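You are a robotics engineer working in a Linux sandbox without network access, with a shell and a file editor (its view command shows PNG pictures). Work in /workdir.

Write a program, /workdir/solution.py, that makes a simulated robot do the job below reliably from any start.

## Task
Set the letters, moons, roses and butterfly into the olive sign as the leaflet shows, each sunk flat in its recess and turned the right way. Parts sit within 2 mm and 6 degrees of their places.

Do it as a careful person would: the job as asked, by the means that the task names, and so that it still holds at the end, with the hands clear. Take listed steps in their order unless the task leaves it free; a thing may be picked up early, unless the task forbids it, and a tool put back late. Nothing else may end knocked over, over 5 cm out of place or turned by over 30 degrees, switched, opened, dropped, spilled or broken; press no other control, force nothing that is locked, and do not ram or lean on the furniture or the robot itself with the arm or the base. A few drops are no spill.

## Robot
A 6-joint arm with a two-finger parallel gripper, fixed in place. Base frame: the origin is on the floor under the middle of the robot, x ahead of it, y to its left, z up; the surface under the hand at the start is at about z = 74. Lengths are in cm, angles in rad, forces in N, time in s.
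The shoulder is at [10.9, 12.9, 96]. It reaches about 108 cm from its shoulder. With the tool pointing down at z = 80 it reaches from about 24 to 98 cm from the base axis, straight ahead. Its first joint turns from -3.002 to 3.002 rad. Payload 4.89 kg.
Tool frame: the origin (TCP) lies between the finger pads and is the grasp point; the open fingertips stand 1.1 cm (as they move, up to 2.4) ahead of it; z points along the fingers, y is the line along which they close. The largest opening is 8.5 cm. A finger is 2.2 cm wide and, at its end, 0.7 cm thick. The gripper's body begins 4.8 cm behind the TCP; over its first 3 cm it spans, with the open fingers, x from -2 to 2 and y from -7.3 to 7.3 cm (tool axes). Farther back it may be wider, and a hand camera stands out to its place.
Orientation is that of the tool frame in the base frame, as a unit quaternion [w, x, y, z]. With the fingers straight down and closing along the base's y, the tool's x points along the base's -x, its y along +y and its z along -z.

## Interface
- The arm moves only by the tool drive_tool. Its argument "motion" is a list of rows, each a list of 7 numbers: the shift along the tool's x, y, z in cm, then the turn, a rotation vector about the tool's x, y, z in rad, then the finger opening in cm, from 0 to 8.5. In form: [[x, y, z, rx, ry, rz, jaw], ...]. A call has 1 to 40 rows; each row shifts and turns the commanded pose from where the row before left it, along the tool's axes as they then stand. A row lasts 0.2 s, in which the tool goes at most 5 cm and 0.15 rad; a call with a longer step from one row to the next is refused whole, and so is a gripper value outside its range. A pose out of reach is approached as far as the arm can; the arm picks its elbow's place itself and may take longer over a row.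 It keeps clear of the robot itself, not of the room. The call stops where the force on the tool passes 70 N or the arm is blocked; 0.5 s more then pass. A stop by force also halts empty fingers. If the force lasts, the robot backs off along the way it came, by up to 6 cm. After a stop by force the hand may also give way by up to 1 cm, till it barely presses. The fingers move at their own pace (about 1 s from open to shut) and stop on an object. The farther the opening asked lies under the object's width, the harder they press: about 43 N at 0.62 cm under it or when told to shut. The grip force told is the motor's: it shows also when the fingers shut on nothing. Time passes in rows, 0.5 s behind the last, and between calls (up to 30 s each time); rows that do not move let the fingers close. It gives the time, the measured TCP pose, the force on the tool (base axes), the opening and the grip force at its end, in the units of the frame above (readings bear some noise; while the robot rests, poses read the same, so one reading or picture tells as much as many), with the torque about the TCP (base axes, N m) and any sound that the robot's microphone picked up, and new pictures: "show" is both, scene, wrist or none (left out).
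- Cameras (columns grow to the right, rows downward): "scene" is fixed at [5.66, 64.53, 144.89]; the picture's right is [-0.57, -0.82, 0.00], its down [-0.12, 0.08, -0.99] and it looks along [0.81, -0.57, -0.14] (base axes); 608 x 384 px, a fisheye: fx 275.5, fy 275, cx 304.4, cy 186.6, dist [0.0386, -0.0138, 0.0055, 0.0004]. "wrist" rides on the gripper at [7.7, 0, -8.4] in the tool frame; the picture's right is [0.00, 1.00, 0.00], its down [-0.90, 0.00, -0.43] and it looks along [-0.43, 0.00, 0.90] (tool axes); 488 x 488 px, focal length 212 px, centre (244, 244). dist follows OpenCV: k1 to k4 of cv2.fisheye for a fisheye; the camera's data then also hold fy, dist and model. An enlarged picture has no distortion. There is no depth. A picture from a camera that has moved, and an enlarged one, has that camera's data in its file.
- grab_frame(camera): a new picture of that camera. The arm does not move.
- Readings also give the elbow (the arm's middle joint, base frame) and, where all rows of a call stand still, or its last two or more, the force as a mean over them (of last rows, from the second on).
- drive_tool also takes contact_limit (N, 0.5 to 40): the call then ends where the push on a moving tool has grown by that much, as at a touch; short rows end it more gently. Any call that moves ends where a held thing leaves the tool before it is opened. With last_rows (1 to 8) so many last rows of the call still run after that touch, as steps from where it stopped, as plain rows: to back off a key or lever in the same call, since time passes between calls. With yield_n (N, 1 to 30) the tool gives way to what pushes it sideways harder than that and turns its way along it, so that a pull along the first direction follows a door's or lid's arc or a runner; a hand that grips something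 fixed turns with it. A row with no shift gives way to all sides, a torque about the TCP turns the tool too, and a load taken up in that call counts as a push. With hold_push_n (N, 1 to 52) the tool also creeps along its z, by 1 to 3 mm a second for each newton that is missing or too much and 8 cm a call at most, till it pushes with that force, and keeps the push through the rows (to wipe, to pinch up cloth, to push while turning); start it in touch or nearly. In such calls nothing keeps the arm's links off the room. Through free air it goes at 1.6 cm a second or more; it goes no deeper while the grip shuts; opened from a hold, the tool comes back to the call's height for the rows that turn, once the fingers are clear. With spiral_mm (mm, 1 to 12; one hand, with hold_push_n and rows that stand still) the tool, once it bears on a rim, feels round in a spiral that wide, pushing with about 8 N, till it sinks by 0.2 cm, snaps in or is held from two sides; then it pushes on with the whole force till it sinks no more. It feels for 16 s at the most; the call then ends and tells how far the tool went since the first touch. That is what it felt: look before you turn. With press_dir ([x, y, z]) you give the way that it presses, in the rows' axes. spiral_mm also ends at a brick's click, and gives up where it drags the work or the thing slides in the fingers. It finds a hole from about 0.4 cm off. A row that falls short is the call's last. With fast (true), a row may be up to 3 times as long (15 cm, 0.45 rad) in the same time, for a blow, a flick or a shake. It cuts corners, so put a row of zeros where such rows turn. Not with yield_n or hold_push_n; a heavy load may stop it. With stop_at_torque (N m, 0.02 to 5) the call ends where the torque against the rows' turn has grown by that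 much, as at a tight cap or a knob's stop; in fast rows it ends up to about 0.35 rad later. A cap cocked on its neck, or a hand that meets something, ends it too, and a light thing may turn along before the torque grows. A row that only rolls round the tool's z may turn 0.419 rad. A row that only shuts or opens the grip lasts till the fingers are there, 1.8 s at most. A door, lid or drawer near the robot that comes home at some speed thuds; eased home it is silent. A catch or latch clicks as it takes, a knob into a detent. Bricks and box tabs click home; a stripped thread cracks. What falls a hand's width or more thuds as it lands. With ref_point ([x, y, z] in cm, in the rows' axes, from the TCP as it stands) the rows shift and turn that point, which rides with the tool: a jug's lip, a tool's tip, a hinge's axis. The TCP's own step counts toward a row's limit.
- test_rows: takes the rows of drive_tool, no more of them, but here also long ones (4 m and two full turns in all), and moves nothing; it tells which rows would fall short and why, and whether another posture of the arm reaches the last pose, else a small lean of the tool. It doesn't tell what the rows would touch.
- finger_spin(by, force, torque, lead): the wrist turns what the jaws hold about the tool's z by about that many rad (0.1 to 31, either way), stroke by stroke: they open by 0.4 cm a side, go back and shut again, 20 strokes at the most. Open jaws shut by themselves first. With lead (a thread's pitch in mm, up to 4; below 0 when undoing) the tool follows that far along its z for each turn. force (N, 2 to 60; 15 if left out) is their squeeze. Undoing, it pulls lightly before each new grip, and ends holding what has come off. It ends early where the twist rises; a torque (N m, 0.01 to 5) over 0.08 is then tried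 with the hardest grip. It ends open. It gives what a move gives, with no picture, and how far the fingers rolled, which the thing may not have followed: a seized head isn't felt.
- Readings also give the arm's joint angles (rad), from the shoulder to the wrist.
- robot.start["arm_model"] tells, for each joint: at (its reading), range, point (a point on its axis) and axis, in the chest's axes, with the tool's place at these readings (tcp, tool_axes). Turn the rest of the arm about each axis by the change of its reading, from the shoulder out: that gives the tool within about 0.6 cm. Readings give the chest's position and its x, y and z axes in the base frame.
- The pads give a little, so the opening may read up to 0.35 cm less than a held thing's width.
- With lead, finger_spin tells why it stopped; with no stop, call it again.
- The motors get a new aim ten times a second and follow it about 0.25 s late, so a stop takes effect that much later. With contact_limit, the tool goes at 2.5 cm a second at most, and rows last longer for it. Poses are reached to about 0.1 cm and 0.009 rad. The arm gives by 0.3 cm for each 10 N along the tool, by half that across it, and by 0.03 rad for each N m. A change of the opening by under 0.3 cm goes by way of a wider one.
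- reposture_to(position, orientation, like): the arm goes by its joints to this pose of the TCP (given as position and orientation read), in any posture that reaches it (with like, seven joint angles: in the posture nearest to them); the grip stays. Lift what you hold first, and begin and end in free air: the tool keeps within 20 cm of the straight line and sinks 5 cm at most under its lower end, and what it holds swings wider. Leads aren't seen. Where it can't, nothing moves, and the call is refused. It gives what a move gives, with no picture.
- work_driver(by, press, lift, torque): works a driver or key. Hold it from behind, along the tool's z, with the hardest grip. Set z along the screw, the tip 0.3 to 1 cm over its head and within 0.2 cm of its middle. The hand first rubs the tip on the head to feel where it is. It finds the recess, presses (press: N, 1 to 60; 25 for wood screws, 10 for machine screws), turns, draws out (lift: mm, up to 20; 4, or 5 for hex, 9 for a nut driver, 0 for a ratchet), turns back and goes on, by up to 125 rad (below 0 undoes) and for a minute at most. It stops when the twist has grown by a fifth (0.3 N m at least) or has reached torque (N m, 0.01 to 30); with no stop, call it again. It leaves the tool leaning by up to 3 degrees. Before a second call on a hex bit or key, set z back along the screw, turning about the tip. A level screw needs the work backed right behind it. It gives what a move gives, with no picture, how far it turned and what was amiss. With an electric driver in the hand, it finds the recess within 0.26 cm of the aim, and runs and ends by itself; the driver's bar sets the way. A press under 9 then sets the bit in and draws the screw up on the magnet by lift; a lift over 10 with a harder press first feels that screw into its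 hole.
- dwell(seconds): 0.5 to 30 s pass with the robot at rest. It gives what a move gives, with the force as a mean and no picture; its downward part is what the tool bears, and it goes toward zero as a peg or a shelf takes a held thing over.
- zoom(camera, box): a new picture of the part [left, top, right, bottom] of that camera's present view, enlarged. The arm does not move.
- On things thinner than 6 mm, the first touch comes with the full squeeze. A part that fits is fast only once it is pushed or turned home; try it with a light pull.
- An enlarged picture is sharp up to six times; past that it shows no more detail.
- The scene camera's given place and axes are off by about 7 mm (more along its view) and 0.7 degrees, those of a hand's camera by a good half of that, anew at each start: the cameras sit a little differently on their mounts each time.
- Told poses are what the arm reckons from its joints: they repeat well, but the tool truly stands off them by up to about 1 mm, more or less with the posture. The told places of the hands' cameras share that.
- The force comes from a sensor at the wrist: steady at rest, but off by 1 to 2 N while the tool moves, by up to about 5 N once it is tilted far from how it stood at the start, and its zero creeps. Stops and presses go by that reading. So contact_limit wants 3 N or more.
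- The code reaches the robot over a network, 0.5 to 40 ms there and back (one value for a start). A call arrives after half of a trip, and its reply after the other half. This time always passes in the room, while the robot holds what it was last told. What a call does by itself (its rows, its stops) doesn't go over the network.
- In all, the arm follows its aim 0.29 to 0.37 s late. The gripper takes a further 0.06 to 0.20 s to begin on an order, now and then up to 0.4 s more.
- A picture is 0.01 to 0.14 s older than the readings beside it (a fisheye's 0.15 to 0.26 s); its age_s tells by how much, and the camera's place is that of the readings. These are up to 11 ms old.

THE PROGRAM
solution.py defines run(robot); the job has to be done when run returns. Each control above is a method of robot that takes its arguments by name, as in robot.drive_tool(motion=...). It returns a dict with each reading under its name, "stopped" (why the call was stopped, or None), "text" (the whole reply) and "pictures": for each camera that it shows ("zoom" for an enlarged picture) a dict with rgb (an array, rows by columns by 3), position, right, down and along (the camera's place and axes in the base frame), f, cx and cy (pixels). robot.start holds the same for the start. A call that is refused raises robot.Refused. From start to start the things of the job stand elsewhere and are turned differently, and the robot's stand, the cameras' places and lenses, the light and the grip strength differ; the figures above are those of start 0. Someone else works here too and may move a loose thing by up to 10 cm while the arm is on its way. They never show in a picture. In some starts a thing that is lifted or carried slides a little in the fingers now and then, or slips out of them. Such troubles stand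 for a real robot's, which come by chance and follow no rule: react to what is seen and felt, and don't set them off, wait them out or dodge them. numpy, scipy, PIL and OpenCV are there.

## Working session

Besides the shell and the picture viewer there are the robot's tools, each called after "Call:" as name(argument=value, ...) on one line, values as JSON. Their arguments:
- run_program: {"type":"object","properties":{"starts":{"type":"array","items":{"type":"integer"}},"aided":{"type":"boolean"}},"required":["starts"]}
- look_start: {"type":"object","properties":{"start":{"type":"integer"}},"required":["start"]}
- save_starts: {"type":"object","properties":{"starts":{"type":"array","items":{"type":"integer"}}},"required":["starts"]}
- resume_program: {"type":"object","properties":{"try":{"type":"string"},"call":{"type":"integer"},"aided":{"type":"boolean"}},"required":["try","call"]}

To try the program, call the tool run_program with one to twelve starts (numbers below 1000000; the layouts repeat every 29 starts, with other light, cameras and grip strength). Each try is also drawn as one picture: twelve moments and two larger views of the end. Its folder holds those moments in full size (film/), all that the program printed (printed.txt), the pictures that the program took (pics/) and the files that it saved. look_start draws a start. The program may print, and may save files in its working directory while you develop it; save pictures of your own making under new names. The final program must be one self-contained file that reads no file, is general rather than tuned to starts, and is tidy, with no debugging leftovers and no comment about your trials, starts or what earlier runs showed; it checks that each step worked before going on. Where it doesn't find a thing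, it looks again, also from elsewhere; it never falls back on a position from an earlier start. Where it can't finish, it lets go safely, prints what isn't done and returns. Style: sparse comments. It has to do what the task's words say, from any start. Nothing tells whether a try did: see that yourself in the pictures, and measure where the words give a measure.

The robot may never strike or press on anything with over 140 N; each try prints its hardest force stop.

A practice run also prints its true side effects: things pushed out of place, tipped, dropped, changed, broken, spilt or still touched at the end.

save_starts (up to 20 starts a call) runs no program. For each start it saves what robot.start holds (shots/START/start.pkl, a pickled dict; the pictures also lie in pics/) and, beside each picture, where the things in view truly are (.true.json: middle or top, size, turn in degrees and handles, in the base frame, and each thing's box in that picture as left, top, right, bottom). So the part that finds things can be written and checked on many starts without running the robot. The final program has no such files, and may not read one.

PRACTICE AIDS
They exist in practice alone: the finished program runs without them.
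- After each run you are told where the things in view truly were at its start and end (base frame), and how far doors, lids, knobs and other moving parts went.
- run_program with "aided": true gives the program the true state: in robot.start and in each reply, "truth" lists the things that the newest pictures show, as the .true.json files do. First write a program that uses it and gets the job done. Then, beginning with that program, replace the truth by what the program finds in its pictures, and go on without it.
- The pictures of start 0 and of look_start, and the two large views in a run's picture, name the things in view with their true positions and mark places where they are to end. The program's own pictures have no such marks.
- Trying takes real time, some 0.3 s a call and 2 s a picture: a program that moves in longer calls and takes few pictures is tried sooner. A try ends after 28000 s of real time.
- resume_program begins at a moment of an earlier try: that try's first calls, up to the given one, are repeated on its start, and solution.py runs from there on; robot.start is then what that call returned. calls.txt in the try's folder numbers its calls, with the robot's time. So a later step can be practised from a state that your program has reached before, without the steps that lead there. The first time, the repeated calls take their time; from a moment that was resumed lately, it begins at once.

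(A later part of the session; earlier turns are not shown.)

View /workdir/dev/m2.png

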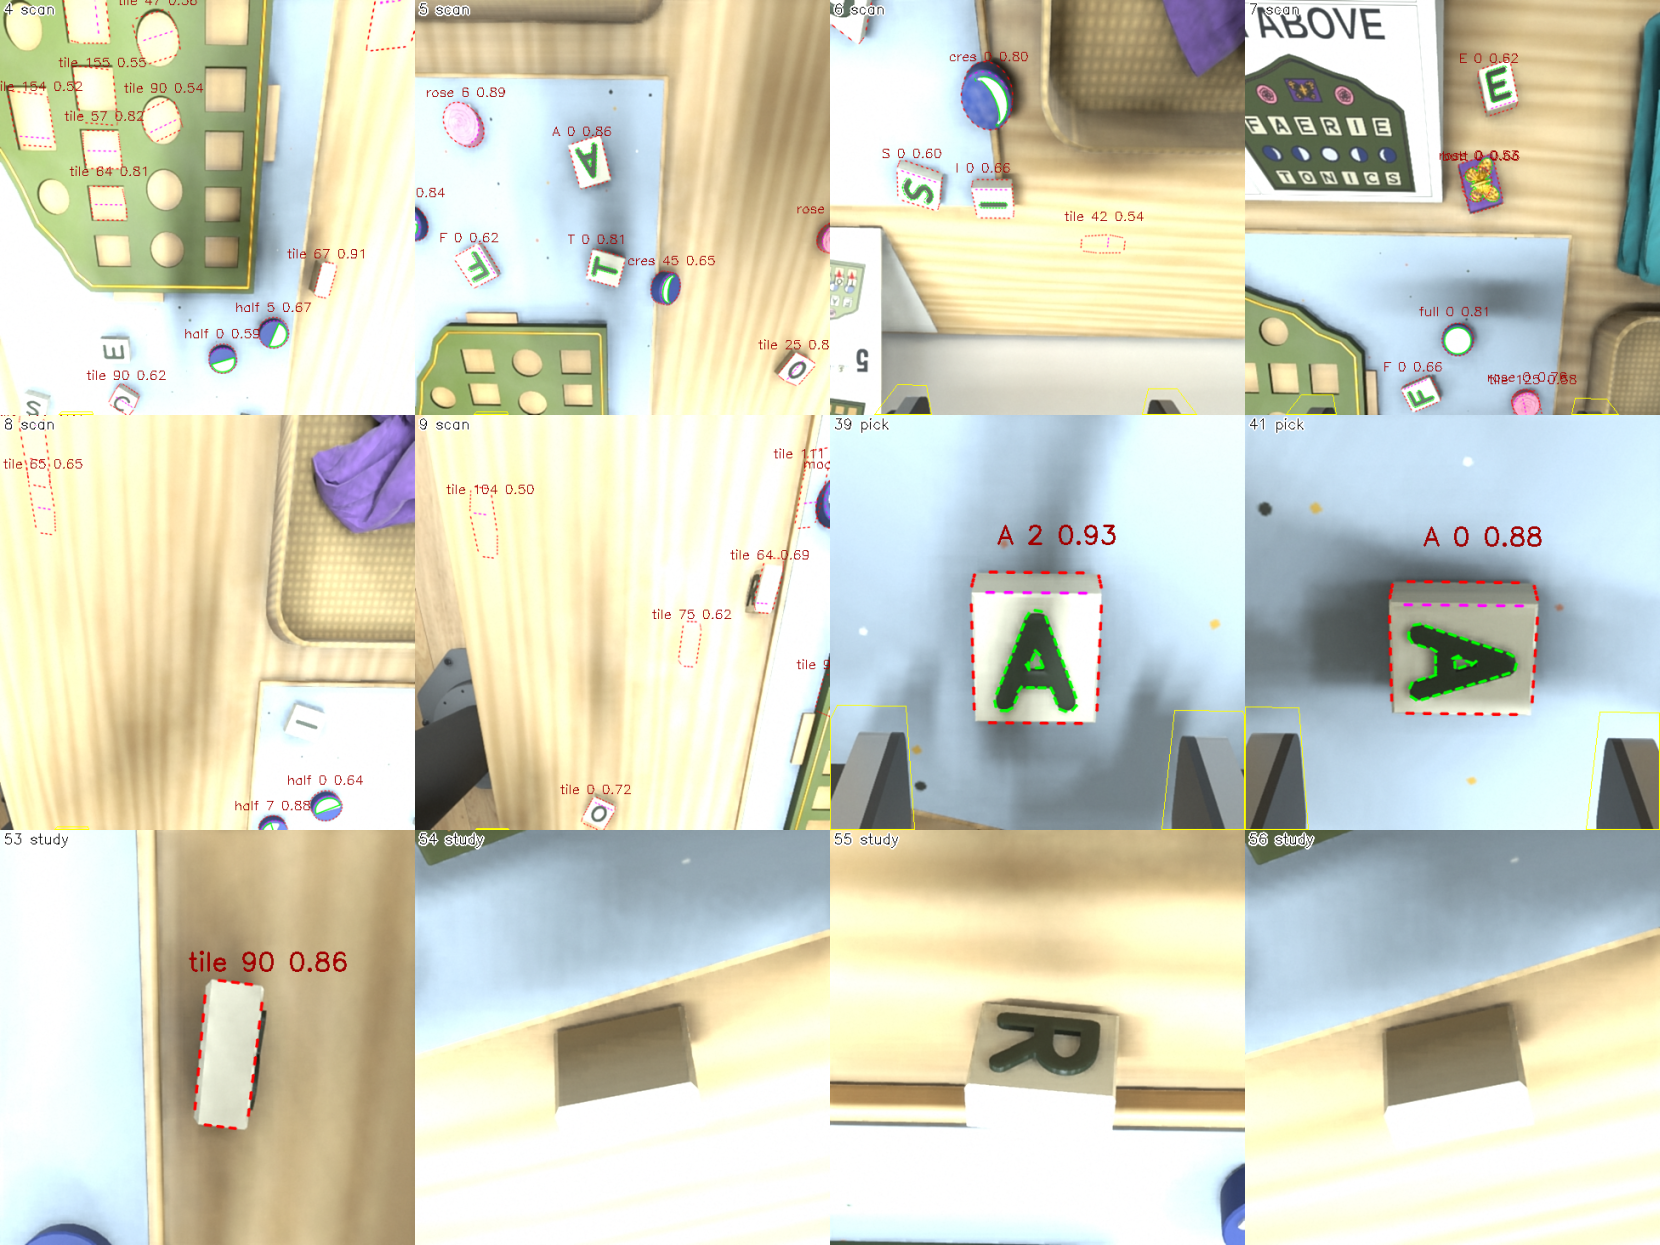

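View /workdir/dev/m1.png

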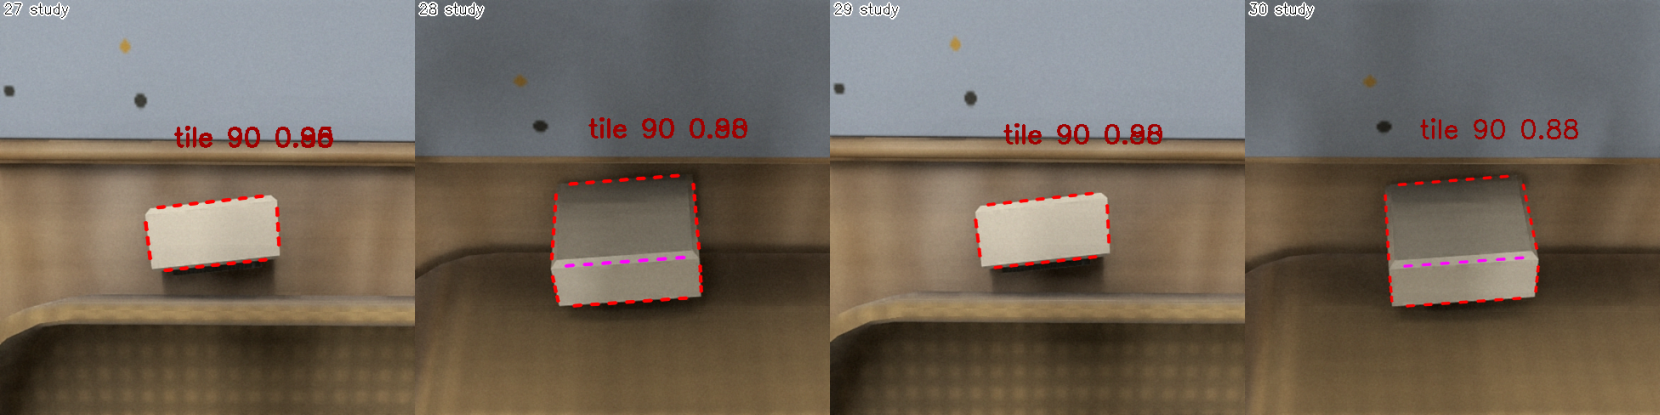

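```bash
cd /workdir; grep -E "rose|16 N|  sign.*w0.26" runs/012_start15/notes.txt | cut -c1-130 | head -40; grep -E "chk.* n 2" runs/012_start15/notes.txt | cut -c1-110 | head -19
```

```text
[90s v14] survey missing {'rose': 1, 'E': 1, 'R': 1, 'I': 1, 'O': 1} extra {'tile': 19}
[135s v27] study rose [29.5  2.5 -0.5] -> rose [29.52  2.59 -0.74] tilt 0 fit 0.81 n 1
[137s v28] pick 1 rose at [29.5  2.6 -0.7] tilt 0 yaw -42.5 direct True lean 0
[148s v29] ins 1 rose fit 0.94 moved [-0.05  0.05  0.03] [-0.  -2.7 -0. ]
[155s v30] chk 1 rose rose fit 0.68 off [ 0.03 -0.04  0.  ] tilt 0.0 turn 7.0 n 1
[174s v34] pick 2 rose at [ 21.7 -29.   -1.8] tilt 0 yaw -3.3 direct True lean 0
[185s v35] ins 2 rose fit 0.90 moved [0.03 0.04 0.  ] [-0.  -0.5  0. ]
[195s v36] chk 2 rose rose fit 0.68 off [0.01 0.01 0.  ] tilt 0.0 turn 7.1 n 1
[272s v45]   sign [0.02 0.01] -0.1 e0 [ 0.01 -0.04] land [-0.02  0.02  0.43] w0 0.40 w0.13 0.38 w0.26 0.38
[287s v46]   sign [-0.  0.] -0.1 e0 [0.02 0.01] land [0.05 0.01 0.44] w0 0.41 w0.13 0.41 w0.26 0.03
[337s v51]   sign [0.02 0.04] -0.1 e0 [-0.   -0.04] land [ 0.03 -0.01  0.4 ] w0 0.39 w0.13 0.37 w0.26 0.02
[1077s v185] study rose [-5.3  9.7  0.3] -> rose [-5.26  9.66  0.55] tilt 0 fit 0.74 n 2
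[1082s v187] study rose [5.5 9.7 0.3] -> rose [5.52 9.68 0.25] tilt 0 fit 0.69 n 2
[1157s v199]   sign [0.09 0.06] -0.2 e0 [-0.04  0.04] land [-0.06  0.06  0.39] w0 0.37 w0.13 0.37 w0.26 0.00
[1186s v202]   sign [0.09 0.05] -0.1 e0 [0.01 0.08] land [0.01 0.1  0.42] w0 0.39 w0.13 0.38 w0.26 0.01
[1229s v207]   sign [0.1  0.12] 0.0 e0 [-0.01  0.13] land [0.08 0.08 0.38] w0 0.35 w0.13 0.34 w0.26 0.04
[1407s v229]   sign [0.09 0.18] -0.2 e0 [ 0.   -0.06] land [0.01 0.   0.41] w0 0.39 w0.13 0.41 w0.26 0.37
[1422s v230]   sign [0.07 0.19] -0.3 e0 [-0.01  0.  ] land [-0.05  0.05  0.43] w0 0.41 w0.13 0.41 w0.26 0.42
[1437s v231]   sign [0.09 0.2 ] -0.3 e0 [-0.07 -0.  ] land [-0.07  0.01  0.42] w0 0.39 w0.13 0.37 w0.26 0.37
[1452s v232]   sign [0.07 0.18] -0.3 e0 [-0.06  0.09] land [-0.06  0.09  0.42] w0 0.40 w0.13 0.41 w0.26 0.02
[1468s v236] pick 16 N at [-9.8 18.2 -0.8] tilt 0 yaw 155.4 direct True lean 0
[1482s v237] ins 16 N fit 0.88 moved [-0.01  0.04 -0.  ] [ 0.   0.5 -0.1]
[1495s v237]   sign [0.06 0.2 ] -0.3 e0 [0.14 0.03] land [-0.01  0.1   0.38] w0 0.36 w0.13 0.35 w0.26 0.35
[1496s v238] ins 16 N fit 0.86 moved [0.03 0.   0.01] [ 0.   0.4 -0. ]
[1510s v238]   sign [0.06 0.2 ] -0.4 e0 [-0.07  0.06] land [-0.08  0.05  0.42] w0 0.40 w0.13 0.40 w0.26 0.42
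[1512s v239] ins 16 N fit 0.88 moved [-0.02  0.   -0.  ] [0.  0.2 0. ]
[1525s v239]   sign [0.07 0.2 ] -0.4 e0 [-0.06  0.03] land [-0.05  0.03  0.44] w0 0.42 w0.13 0.40 w0.26 0.39
[1527s v240] ins 16 N fit 0.89 moved [ 0. -0.  0.] [0.  0.1 0. ]
[1540s v240]   sign [0.06 0.21] -0.4 e0 [-0.07  0.09] land [-0.09  0.09  0.43] w0 0.41 w0.13 0.42 w0.26 0.40
[1542s v240] TROUBLE 16 N: the part does not go in (None)
[1565s v245] pick 16 N at [-21.   -2.7  -0.7] tilt 0 yaw 179.7 direct True lean 0
[1578s v246] ins 16 N fit 0.88 moved [-0.27  0.05 -0.  ] [0.  0.3 0.1]
[1587s v247] chk 16 N N fit 0.85 off [0.04 0.02 0.  ] tilt 0.0 turn 0.1 n 1
[1667s v266] chk 2 rose rose fit 0.73 off [ 0.01  0.06 -0.03] tilt 4.3 turn 18.1 n 2
[1691s v276] chk 16 N N fit 0.79 off [-0.01  0.01 -0.04] tilt 5.2 turn 0.5 n 2
[1704s v281] TROUBLE 1 rose: the part lies otherwise than thought (None)
[1709s v283] study rose [-5.2  9.7  0.6] -> rose [-5.3   9.79  0.55] tilt 0 fit 0.77 n 2
[1712s v284] pick 1 rose at [-5.3  9.8  0.5] tilt 0 yaw 4.2 direct True lean 0
[1720s v285] ins 1 rose fit 0.95 moved [-0.02  0.05  0.3 ] [-0.  -2.5  0. ]
[1730s v286] chk 1 rose rose fit 0.65 off [0.01 0.02 0.  ] tilt 0.0 turn 10.2 n 1
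[1667s v266] chk 0 butterfly butterfly fit 0.80 off [ 0.02 -0.02 -0.05] tilt 0.4 turn 0.3 n 2
[1667s v266] chk 2 rose rose fit 0.73 off [ 0.01  0.06 -0.03] tilt 4.3 turn 18.1 n 2
[1667s v266] chk 3 F F fit 0.77 off [-0.09  0.05 -0.04] tilt 7.0 turn -0.4 n 2
[1672s v268] chk 4 A A fit 0.82 off [-0.06  0.05 -0.01] tilt 4.7 turn 0.4 n 2
[1676s v270] chk 5 E E fit 0.82 off [ 0.03  0.04 -0.05] tilt 0.9 turn -0.4 n 2
[1676s v270] chk 7 I I fit 0.88 off [0.04 0.03 0.02] tilt 4.8 turn 1.0 n 2
[1681s v272] chk 8 E E fit 0.79 off [ 0.04  0.06 -0.02] tilt 2.6 turn 0.6 n 2
[1681s v272] chk 9 crescent crescent fit 0.83 off [0.02 0.01 0.01] tilt 0.8 turn 2.4 n 2
[1681s v272] chk 10 half half fit 0.85 off [0.02 0.01 0.02] tilt 0.8 turn 0.2 n 2
[1681s v272] chk 11 full full fit 0.92 off [ 0.03 -0.01 -0.  ] tilt 0.4 turn 1.3 n 2
[1681s v272] chk 12 half half fit 0.86 off [ 0.05 -0.03  0.01] tilt 1.4 turn 0.3 n 2
[1681s v272] chk 13 crescent crescent fit 0.83 off [ 0.05 -0.04  0.01] tilt 1.3 turn 1.9 n 2
[1681s v272] chk 14 T T fit 0.75 off [-0.08  0.01 -0.  ] tilt 4.6 turn -0.0 n 2
[1686s v274] chk 15 O O fit 0.78 off [-0.05  0.01 -0.06] tilt 4.7 turn 1.5 n 2
[1691s v276] chk 16 N N fit 0.79 off [-0.01  0.01 -0.04] tilt 5.2 turn 0.5 n 2
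[1696s v278] chk 17 I I fit 0.84 off [-0.01  0.01 -0.02] tilt 5.4 turn -0.8 n 2
[1701s v280] chk 18 C C fit 0.79 off [ 0.05 -0.   -0.03] tilt 3.1 turn -0.7 n 2
[1701s v280] chk 19 S S fit 0.77 off [ 0.05 -0.02 -0.05] tilt 3.9 turn 0.4 n 2
[2227s v410] chk 0 butterfly butterfly fit 0.80 off [ 0.01 -0.01 -0.03] tilt 0.4 turn 0.1 n 2
```

```bash
cd /workdir; ls; ls dev dev/src; wc -l dev/src/*
```

```text
dev
pics
runs
shots
solution.py
start0
dev:
base.py
build.sh
cal0.npy
collect.py
dbg.py
ds.py
e1.py
e2.py
e3.py
e4.py
findsign.py
furn.py
lv.py
m1.png
m2.png
mont.py
signfit.py
signs.pkl
src
src_v1
sub.py
t1.py
t10.py
t11.py
t12.py
t13.py
t14.py
t2.py
t20.py
t21.py
t22.py
t23.py
t24.py
t25.py
t26.py
t3.py
t4.py
t5.py
t6.py
t7.py
t8.py
t9.py
truth.py
vt.py

dev/src:
a_geom.py
b_bench.py
c_arm.py
d_view.py
e_shapes.py
f_sign.py
g_find.py
h_grasp.py
k_eye.py
m_job.py
  133 dev/src/a_geom.py
   41 dev/src/b_bench.py
  154 dev/src/c_arm.py
   91 dev/src/d_view.py
  107 dev/src/e_shapes.py
  118 dev/src/f_sign.py
  320 dev/src/g_find.py
  160 dev/src/h_grasp.py
  104 dev/src/k_eye.py
  422 dev/src/m_job.py
 1650 total
```

```bash
cd /workdir/dev/src; cat a_geom.py b_bench.py c_arm.py d_view.py
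```

```text
"""Sets the butterfly, roses, letters and moons into the olive sign, in the leaflet's order.

Lengths are in cm. Poses are 4 x 4 matrices in the bench frame: its origin lies on the sign's face
at the middle moon, x runs the way the text reads, y toward the leaflet and z up.
"""
import copy
from collections import Counter, namedtuple

import cv2
import numpy as np
from scipy.spatial.transform import Rotation

TABLE, MAT, FLOOR = -2.5, -1.4, -0.4
SIGN_HEIGHT = 76.5
UP = np.array([0.0, 0.0, 1.0])
DOWN = np.diag([-1.0, 1.0, -1.0])
DEG = np.pi / 180


def unit(v):
    return v / (np.linalg.norm(v, axis=-1, keepdims=True) + 1e-12)


def rot(vector):
    vector = np.asarray(vector, float)
    return Rotation.from_rotvec(vector.reshape(-1, 3)).as_matrix().reshape(vector.shape + (3,))


def rot_z(angle):
    return rot(np.multiply.outer(angle, UP))


def rotvec(R):
    return Rotation.from_matrix(R).as_rotvec()


def pose(p=(0, 0, 0), R=np.eye(3)):
    p = np.asarray(p, float)
    T = np.zeros(np.broadcast_shapes(p.shape[:-1], R.shape[:-2]) + (4, 4))
    T[..., :3, :3], T[..., :3, 3], T[..., 3, 3] = R, p, 1
    return T


def inv(T):
    R = np.swapaxes(T[..., :3, :3], -1, -2)
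    return pose(-(R @ T[..., :3, 3:])[..., 0], R)


def apply(T, points):
    return points @ np.swapaxes(T[..., :3, :3], -1, -2) + T[..., None, :3, 3]


def shifted(T, by):
    return pose(T[..., :3, 3] + by, T[..., :3, :3])


def nudged(T, step):
    """T moved by step[:3] and turned about its own origin by step[3:]."""
    return pose(T[:3, 3] + step[..., :3], rot(step[..., 3:]) @ T[:3, :3])


def wrap(angle, period=2 * np.pi):
    return (angle + period / 2) % period - period / 2


def tilt(T):
    return np.arccos(np.clip(T[..., 2, 2], -1, 1))


def turn_onto(a, b):
    """Rotation vector of the least turn that takes direction a to direction b."""
    axis = np.cross(a, b)
    return unit(axis) * np.arctan2(np.linalg.norm(axis, axis=-1), np.sum(a * b, -1))[..., None]


def grid(*axes):
    return np.stack(np.meshgrid(*axes, indexing="ij"), -1).reshape(-1, len(axes)).astype(float)


def circle(radius, n, start=0.0):
    a = start + np.arange(n) * 2 * np.pi / n
    return radius * np.c_[np.cos(a), np.sin(a)]


def rectangle(x0, x1, y0, y1):
    return np.array([(x0, y0), (x1, y0), (x1, y1), (x0, y1)], float)


def at_height(xy, z):
    xy = np.asarray(xy, float)
    return np.concatenate([xy, np.full(xy.shape[:-1] + (1,), z)], -1)


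def along_outline(corners, spacing, inset=0.0):
    """Points on a closed counter-clockwise outline, with their outward normals."""
    points, normals = [], []
    for a, b in zip(corners, np.roll(corners, -1, 0)):
        length, d = np.linalg.norm(b - a), unit(b - a)
        n = max(1, int(round(length / spacing)))
        for s in inset + (np.arange(n) + 0.5) / n * (length - 2 * inset):
            points.append(a + s * d)
            normals.append((d[1], -d[0]))
    return np.array(points), np.array(normals)


def prism(corners, low, high):
    """A convex solid as rows [normal, offset]: normal . p + offset is negative inside."""
    points, normals = along_outline(corners, np.inf)
    sides = np.c_[at_height(normals, 0), -np.sum(points * normals, 1)]
    return np.vstack([sides, [0, 0, 1, -high], [0, 0, -1, low]])


def distance(solid, points):
    flat = points.reshape(-1, 3)
    return (solid[:, :3] @ flat.T + solid[:, 3:]).max(0).reshape(points.shape[:-1])


def least_squares(misfit, spread, scale, centre=0.0, rounds=4):
    """Robust Gauss-Newton fit; misfit maps rows of parameters to rows of residuals.

    The parameters are held near centre by a prior with the standard deviations in spread.
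    """
    spread = np.asarray(spread, float)
    x = np.zeros(len(spread))
    for _ in range(rounds):
        r = misfit(x + np.vstack([0 * x, 1e-4 * np.eye(len(x))]))
        J = (r[1:] - r[0]) / 1e-4
        w = 1 / (scale ** 2 + r[0] ** 2)
        x = x - np.linalg.solve((J * w) @ J.T + np.diag(spread ** -2),
                                (J * w) @ r[0] + (x - centre) / spread ** 2)
    return x


# ---------------------------------------------------------------- the bench

HALF_SIGN = np.array([(13.6, -8.0), (13.6, 7.6), (11.8, 9.6), (7.4, 12.1), (0.0, 14.9)])
SIGN = np.vstack([HALF_SIGN, HALF_SIGN[-2::-1] * (-1, 1)])
BASKET = np.array([(36.2, -11.5), (38.2, -13.5), (65, -13.5), (65, 10.6), (38.2, 10.6), (36.2, 8.6)])
CLOTH = rectangle(40, 62, -11, 9)
SHIRT = rectangle(36.8, 57, 14, 36)
WORKTOP = prism(rectangle(-65, 65, -41, 40), -9, 9)
MAT_OUTLINE = rectangle(-33.05, 33.05, -13.3, 18.85)


def mirrored(corners):
    return corners[::-1] * (-1, 1)


GROUND = [np.array([[0, 0, 1, -TABLE]]), prism(MAT_OUTLINE, -9, MAT), prism(SIGN, -9, 0),
          prism(rectangle(-14.9, 14.9, 0.5, 6.3), -9, -0.4), prism(rectangle(-2.7, 2.7, -9.3, 16.1), -9, -0.4)]
FURNITURE = [prism(BASKET, -9, 3.6), prism(mirrored(BASKET), -9, 3.6), prism(SHIRT, -9, 1),
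             prism(CLOTH, -9, 6), prism(mirrored(CLOTH), -9, 6),
             np.vstack([prism(rectangle(-21.2, 21.2, 21, 45), -9, 24.5), [0, -0.857, 0.515, 19.1]]),
             prism(rectangle(-200, 200, 41, 99), -99, 200), prism(rectangle(67, 99, -200, 200), -99, 200),
             prism(rectangle(-200, 200, 17, 99), 52, 200)]
SCREENS = [*FURNITURE[:2], prism(SIGN, -9, -0.2)]


def nearest(solids, points):
    return np.min([distance(s, points) for s in solids], 0) if solids else np.full(points.shape[:-1], 99.0)


def onto_ground(point, eye, height, margin=0.3):
    """Slides a point along the line of sight till it is that high over the sign, the mat or the table."""
    for level, outline in ((0, GROUND[2][:-2]), (MAT, GROUND[1][:-2]), (TABLE, None)):
        slid = eye + (point - eye) * (level + height - eye[2]) / (point[2] - eye[2])
        if outline is None or distance(outline, slid) < margin:
            return slid


def ground_level(point, margin=0.3):
    return onto_ground(point, point + 99 * UP, 0, margin)[2]


# ---------------------------------------------------------------- the arm

def fingertip(gap):
    """How far the fingertips stand ahead of the TCP."""
    return np.interp(gap, [0, 1.3, 2.6, 3.6, 4.5, 6, 8.5], [2.4, 2.42, 2.38, 2.3, 2.18, 1.89, 1.09])


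def finger_points(gap):
    side = grid(np.linspace(-1.1, 1.1, 7), gap / 2 + np.array([0, 0.75]),
                fingertip(gap) - np.array([0, 0.45, 0.9, 1.4, 1.9]))
    return np.vstack([side, side * (1, -1, 1)])


def hand_balls(gap):
    """Rows [x, y, z, radius] that cover the hand behind its fingertips."""
    h, tip = gap / 2, fingertip(gap)
    side = [(x, h + y, tip - z, r) for x in (-0.6, 0.6)
            for y, z, r in ((0.7, 2.5, 0.75), (1.0, 3.6, 1.0), (1.7, 4.8, 1.3), (2.3, 6.2, 1.4))]
    side += [(0, 3 + 0.55 * h, -6.6, 2.1), (0, 2, -6.8, 2.1), (0, 2.6, -10, 3.8), (8, 1, -9.6, 2.8)]
    side = np.array(side)
    return np.vstack([side, side * (1, -1, 1, 1), (5, 0, -12, 2.8), (0, 0, -14, 4.5), (0, 0, -18.5, 4.7)])


def tool_axes(yaw, lean):
    return rot(lean) @ rot_z(yaw) @ DOWN


class Arm:
    def __init__(self, robot):
        self.robot = robot
        self.bench = pose((0, 0, SIGN_HEIGHT))
        self.reading = robot.start
        self.aim = self.told()
        self.gap = min(8.5, robot.start["finger_gap"])
        model = robot.start["arm_model"]
        at = np.array(model["point"]) + robot.start["chest position"]
        side, fifth = np.array(model["axis"])[[1, 5]]
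        centre = at[5] + fifth * (fifth @ (at[6] - at[5]))
        self.shoulder = np.array([*at[0, :2], at[1, 2]])
        self.offset = side @ (centre - at[0])
        self.span = sum(np.linalg.norm(np.cross(side, b - a)) for a, b in ((at[1], at[3]), (at[3], at[4])))
        self.wrist = np.linalg.norm(centre - at[5])
        self.hand = np.linalg.norm(np.array(model["tcp"]) + robot.start["chest position"] - centre)
        self.roll_limit = model["range"][6][1]

    def told(self):
        w, x, y, z = self.reading["orientation"]
        return pose(self.reading["position"], Rotation.from_quat([x, y, z, w]).as_matrix())

    @property
    def tool(self):
        return inv(self.bench) @ self.told()

    @property
    def base(self):
        return apply(inv(self.bench), self.shoulder[None])[0]

    def posture(self, T):
        """Spare reach (negative: out of reach), unwound yaw and link centres for tool poses T."""
        z, base = T[..., :3, 2], self.base
        centre = T[..., :3, 3] - self.hand * z
        d = centre - base
        rho = np.maximum(np.hypot(d[..., 0], d[..., 1]), self.offset + 1e-3)
        ahead = np.arctan2(-base[1], -base[0]) if np.hypot(*base[:2]) > 20 else 0.0
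        pan = ahead + wrap(np.arctan2(d[..., 1], d[..., 0]) - ahead) - np.arcsin(self.offset / rho)
        side = np.stack([-np.sin(pan), np.cos(pan), 0 * pan], -1)
        fifth = unit(np.cross(z, side))
        zero = np.cross(fifth, z)
        roll = np.arctan2(np.sum(np.cross(zero, T[..., :3, 1]) * z, -1), np.sum(zero * T[..., :3, 1], -1))
        knuckle = centre - self.wrist * fifth
        forearm = knuckle - self.offset * side
        outward = np.sum((forearm - base) * np.cross(side, UP), -1)
        spare = np.minimum(self.span - np.linalg.norm(forearm - base, axis=-1), outward - 14)
        spare = np.minimum(spare, 20 * (self.roll_limit - np.abs(roll)))
        return spare, pan - roll, np.stack([centre, knuckle, forearm], -2)

    def room(self, T, gap, others=(), held=None):
        """Least clearance of the fingers and of the rest of the arm at tool poses T."""
        balls = hand_balls(gap)
        centres = np.concatenate([apply(T, balls[:, :3]), self.posture(T)[2]], -2)
        bulk = nearest([*GROUND, *FURNITURE, *others], centres) - np.r_[balls[:, 3], 6.2, 6.2, 6.2]
        tips = apply(T, finger_points(gap) if held is None else np.vstack([finger_points(gap), held]))
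        return (nearest(GROUND, tips).min(-1), nearest([*FURNITURE, *others], tips).min(-1), bulk.min(-1))

    def line(self, a, b, step=4.6):
        """Poses from a to b that keep the last joint within its range."""
        ends = []
        for T in (a, b):
            lean = turn_onto(-UP, T[:3, 2])
            R, near = rot(-lean) @ T[:3, :3] @ DOWN, self.posture(T)[1]
            ends.append(np.r_[T[:3, 3], near + wrap(np.arctan2(R[1, 0], R[0, 0]) - near), lean])
        d = ends[1] - ends[0]
        n = int(max(np.linalg.norm(d[:3]) / step, (abs(d[3]) + np.linalg.norm(d[4:])) / 0.14)) + 1
        s = ends[0] + np.outer(np.arange(1, n + 1) / n, d)
        return pose(s[:, :3], tool_axes(s[:, 3], s[:, 4:]))

    def path(self, stops, step=4.6):
        stops = [inv(self.bench) @ self.aim, *stops]
        return np.concatenate([self.line(a, b, step) for a, b in zip(stops, stops[1:])])

    def follow(self, path, gap=None, rest=2, **options):
        """Drives through the poses; returns why it stopped early, or None."""
        self.gap = self.gap if gap is None else float(np.clip(gap, 0, 8.5))
        path = self.bench @ np.concatenate([path, *[path[-1:]] * rest])
        for first in range(0, len(path), 40):
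            piece = path[first:first + 40]
            steps = inv(np.concatenate([self.aim[None], piece[:-1]])) @ piece
            rows = np.c_[steps[:, :3, 3], rotvec(steps[:, :3, :3]), np.full(len(steps), self.gap)]
            self.reading = self.robot.drive_tool(motion=rows.round(6).tolist(), **options)
            before, self.aim = self.aim, piece[-1]
            error = inv(self.aim) @ self.told()
            askew = np.linalg.norm(rotvec(error[:3, :3])) > 1.2 * DEG
            if self.reading["stopped"] and "contact_limit" in options and not askew:
                way = unit(self.aim[:3, 3] - before[:3, 3])
                self.aim = shifted(self.aim, way * (way @ (self.told() - self.aim)[:3, 3]))
            elif self.reading["stopped"] or askew:
                self.aim = self.told()
            elif rest and np.linalg.norm(error[:3, 3]) > 0.15 and np.linalg.norm(self.reading["force"]) < 2.5:
                self.aim = pose(self.reading["position"], self.aim[:3, :3])
            if self.reading["stopped"]:
                return self.reading["stopped"]
        return None

    def move(self, *stops, gap=None, step=4.6, **options):
        return self.follow(self.path(stops, step), gap, **options)

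    def grip(self, gap):
        self.move(inv(self.bench) @ self.aim, gap=gap, rest=1)
        return self.reading["finger_gap"]

    def route(self, goal, gap, others=(), held=None, start=None):
        """Stops of a clear way to goal, or None."""
        start = inv(self.bench) @ self.aim if start is None else start

        def raised(T, height, pull):
            p = T[:3, 3] + pull * unit(at_height(self.base[:2] - T[:2, 3], 0))
            return pose([p[0], p[1], max(p[2], height)], T[:3, :3])

        ways = [[goal]]
        for pull in (0, 8, 16):
            for height in (6, 9, 13, 20):
                ways.append([raised(start, height, pull), raised(goal, height, pull), goal])
                ways.append([raised(start, height, pull), pose((0, -8, height + 3), start[:3, :3]),
                             pose((0, -8, height + 3), goal[:3, :3]), raised(goal, height, pull), goal])
        gap = max(gap, self.gap)
        need = np.minimum(np.min(self.room(np.array([start, goal]), gap, others, held), 1) - 0.1, (1.5, 1.2, 1.2))
        spare = min(0.3, self.posture(start)[0] - 0.1)
        for stops in ways:
            T = np.concatenate([self.line(a, b, 1.2) for a, b in zip([start, *stops], stops)])
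            if self.posture(T)[0].min() > spare and (np.min(self.room(T, gap, others, held), 1) > need).all():
                return stops
        return None


# ---------------------------------------------------------------- pictures

TINTS = np.array([(0.33, 1, 0.5), (0.34, 0, -1), (0.33, -1, 0.5)], np.float32)


class View:
    """A picture of the hand's camera, placed in the bench frame."""

    def __init__(self, picture, bench, correction, white=0.0):
        axes = np.stack([picture["right"], picture["down"], picture["along"]], 1)
        self.told = pose(picture["position"], Rotation.from_matrix(axes).as_matrix())
        self.pose = inv(bench) @ self.told @ correction
        self.f = picture["f"]
        self.centre = np.array([picture["cx"], picture["cy"]]) - 0.5
        self.rgb = picture["rgb"]
        self.size = np.array(self.rgb.shape[1::-1])
        self.blur = max(0.8, self.f / 800)
        self.log = np.log(cv2.GaussianBlur(np.float32(self.rgb), (0, 0), self.blur) + 8)
        self.white = white
        self.clear = np.ones(self.rgb.shape[:2], np.float32)

    @property
    def eye(self):
        return self.pose[:3, 3]

    def project(self, points, camera=None):
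        q = apply(inv(self.pose if camera is None else camera), points)
        return q[..., :2] / np.maximum(q[..., 2:], 0.1) * self.f + self.centre

    def cast(self, pixels, z):
        rays = at_height((np.asarray(pixels) - self.centre) / self.f, 1) @ self.pose[:3, :3].T
        return self.eye + rays * (z - self.eye[2]) / np.minimum(rays[..., 2:], -1e-3)

    def scale(self, point):
        """Pixels to the cm at that point."""
        return self.f / ((point - self.eye) @ self.pose[:3, 2])

    def inside(self, pixels, border=0):
        within = ((pixels >= border) & (pixels <= self.size - 1 - border)).all(-1)
        return within & (sample(self.clear, pixels) > 0.5)

    def shows(self, part):
        return self.inside(self.project(apply(part.pose, part.shape.skin))).all()

    def hide(self, points):
        cv2.fillConvexPoly(self.clear, cv2.convexHull(np.int32(np.clip(self.project(points), -5000, 5000))), 0)

    def tint(self, pixels):
        """Brightness, red over blue, and magenta over green; the mat has no tint."""
        return (sample(self.log, pixels) - self.white) @ TINTS


def sample(image, pixels):
    flat = np.clip(pixels, -9, 9999).astype(np.float32).reshape(-1, 2)
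    rows = np.zeros((len(flat) // 512 + 1, 512, 2), np.float32)
    rows.reshape(-1, 2)[:len(flat)] = flat
    values = cv2.remap(image, rows, None, cv2.INTER_LINEAR, borderMode=cv2.BORDER_REPLICATE)
    return values.reshape(-1, *image.shape[2:])[:len(flat)].reshape(pixels.shape[:-1] + image.shape[2:])


def find_edges(view, points, tangents, reach, strength):
    """Searches across edges whose inside lies to the left of their tangents, seen from the camera.

    strength rates every step of a profile of pixels that runs outward. Returns the edges' pixels,
    their normals and their strengths.
    """
    at = view.project(points)
    along = unit(view.project(points + 0.01 * tangents) - at)
    normals = np.c_[-along[:, 1], along[:, 0]]
    half = max(3, int(np.ceil(reach * view.scale(points.mean(0)))))
    steps = np.arange(-half - 4, half + 5)
    pixels = at[:, None] + steps[:, None] * normals[:, None]
    rating = strength(pixels) * view.inside(pixels, 2)
    best = (rating * np.exp(-0.5 * (steps / half) ** 2))[:, 4:-4].argmax(1) + 4
    rows = np.arange(len(best))
    a, b, c = (rating[rows, best + k] for k in (-1, 0, 1))
    offset = steps[best] + np.clip(0.5 * (a - c) / np.minimum(a - 2 * b + c, -1e-6), -1, 1)
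    return at + offset[:, None] * normals, normals, b


def in_sight(view, points, blockers):
    if not (len(blockers) and len(points)):
        return np.ones(len(points), bool)
    rays = points[:, None] + unit(view.eye - points)[:, None] * np.arange(0, 9, 0.25)[:, None]
    return nearest(list(blockers), rays).min(1) > 0.1


def fall(profiles, span=1):
    return np.roll(profiles, span, 1) - np.roll(profiles, -span, 1)
```

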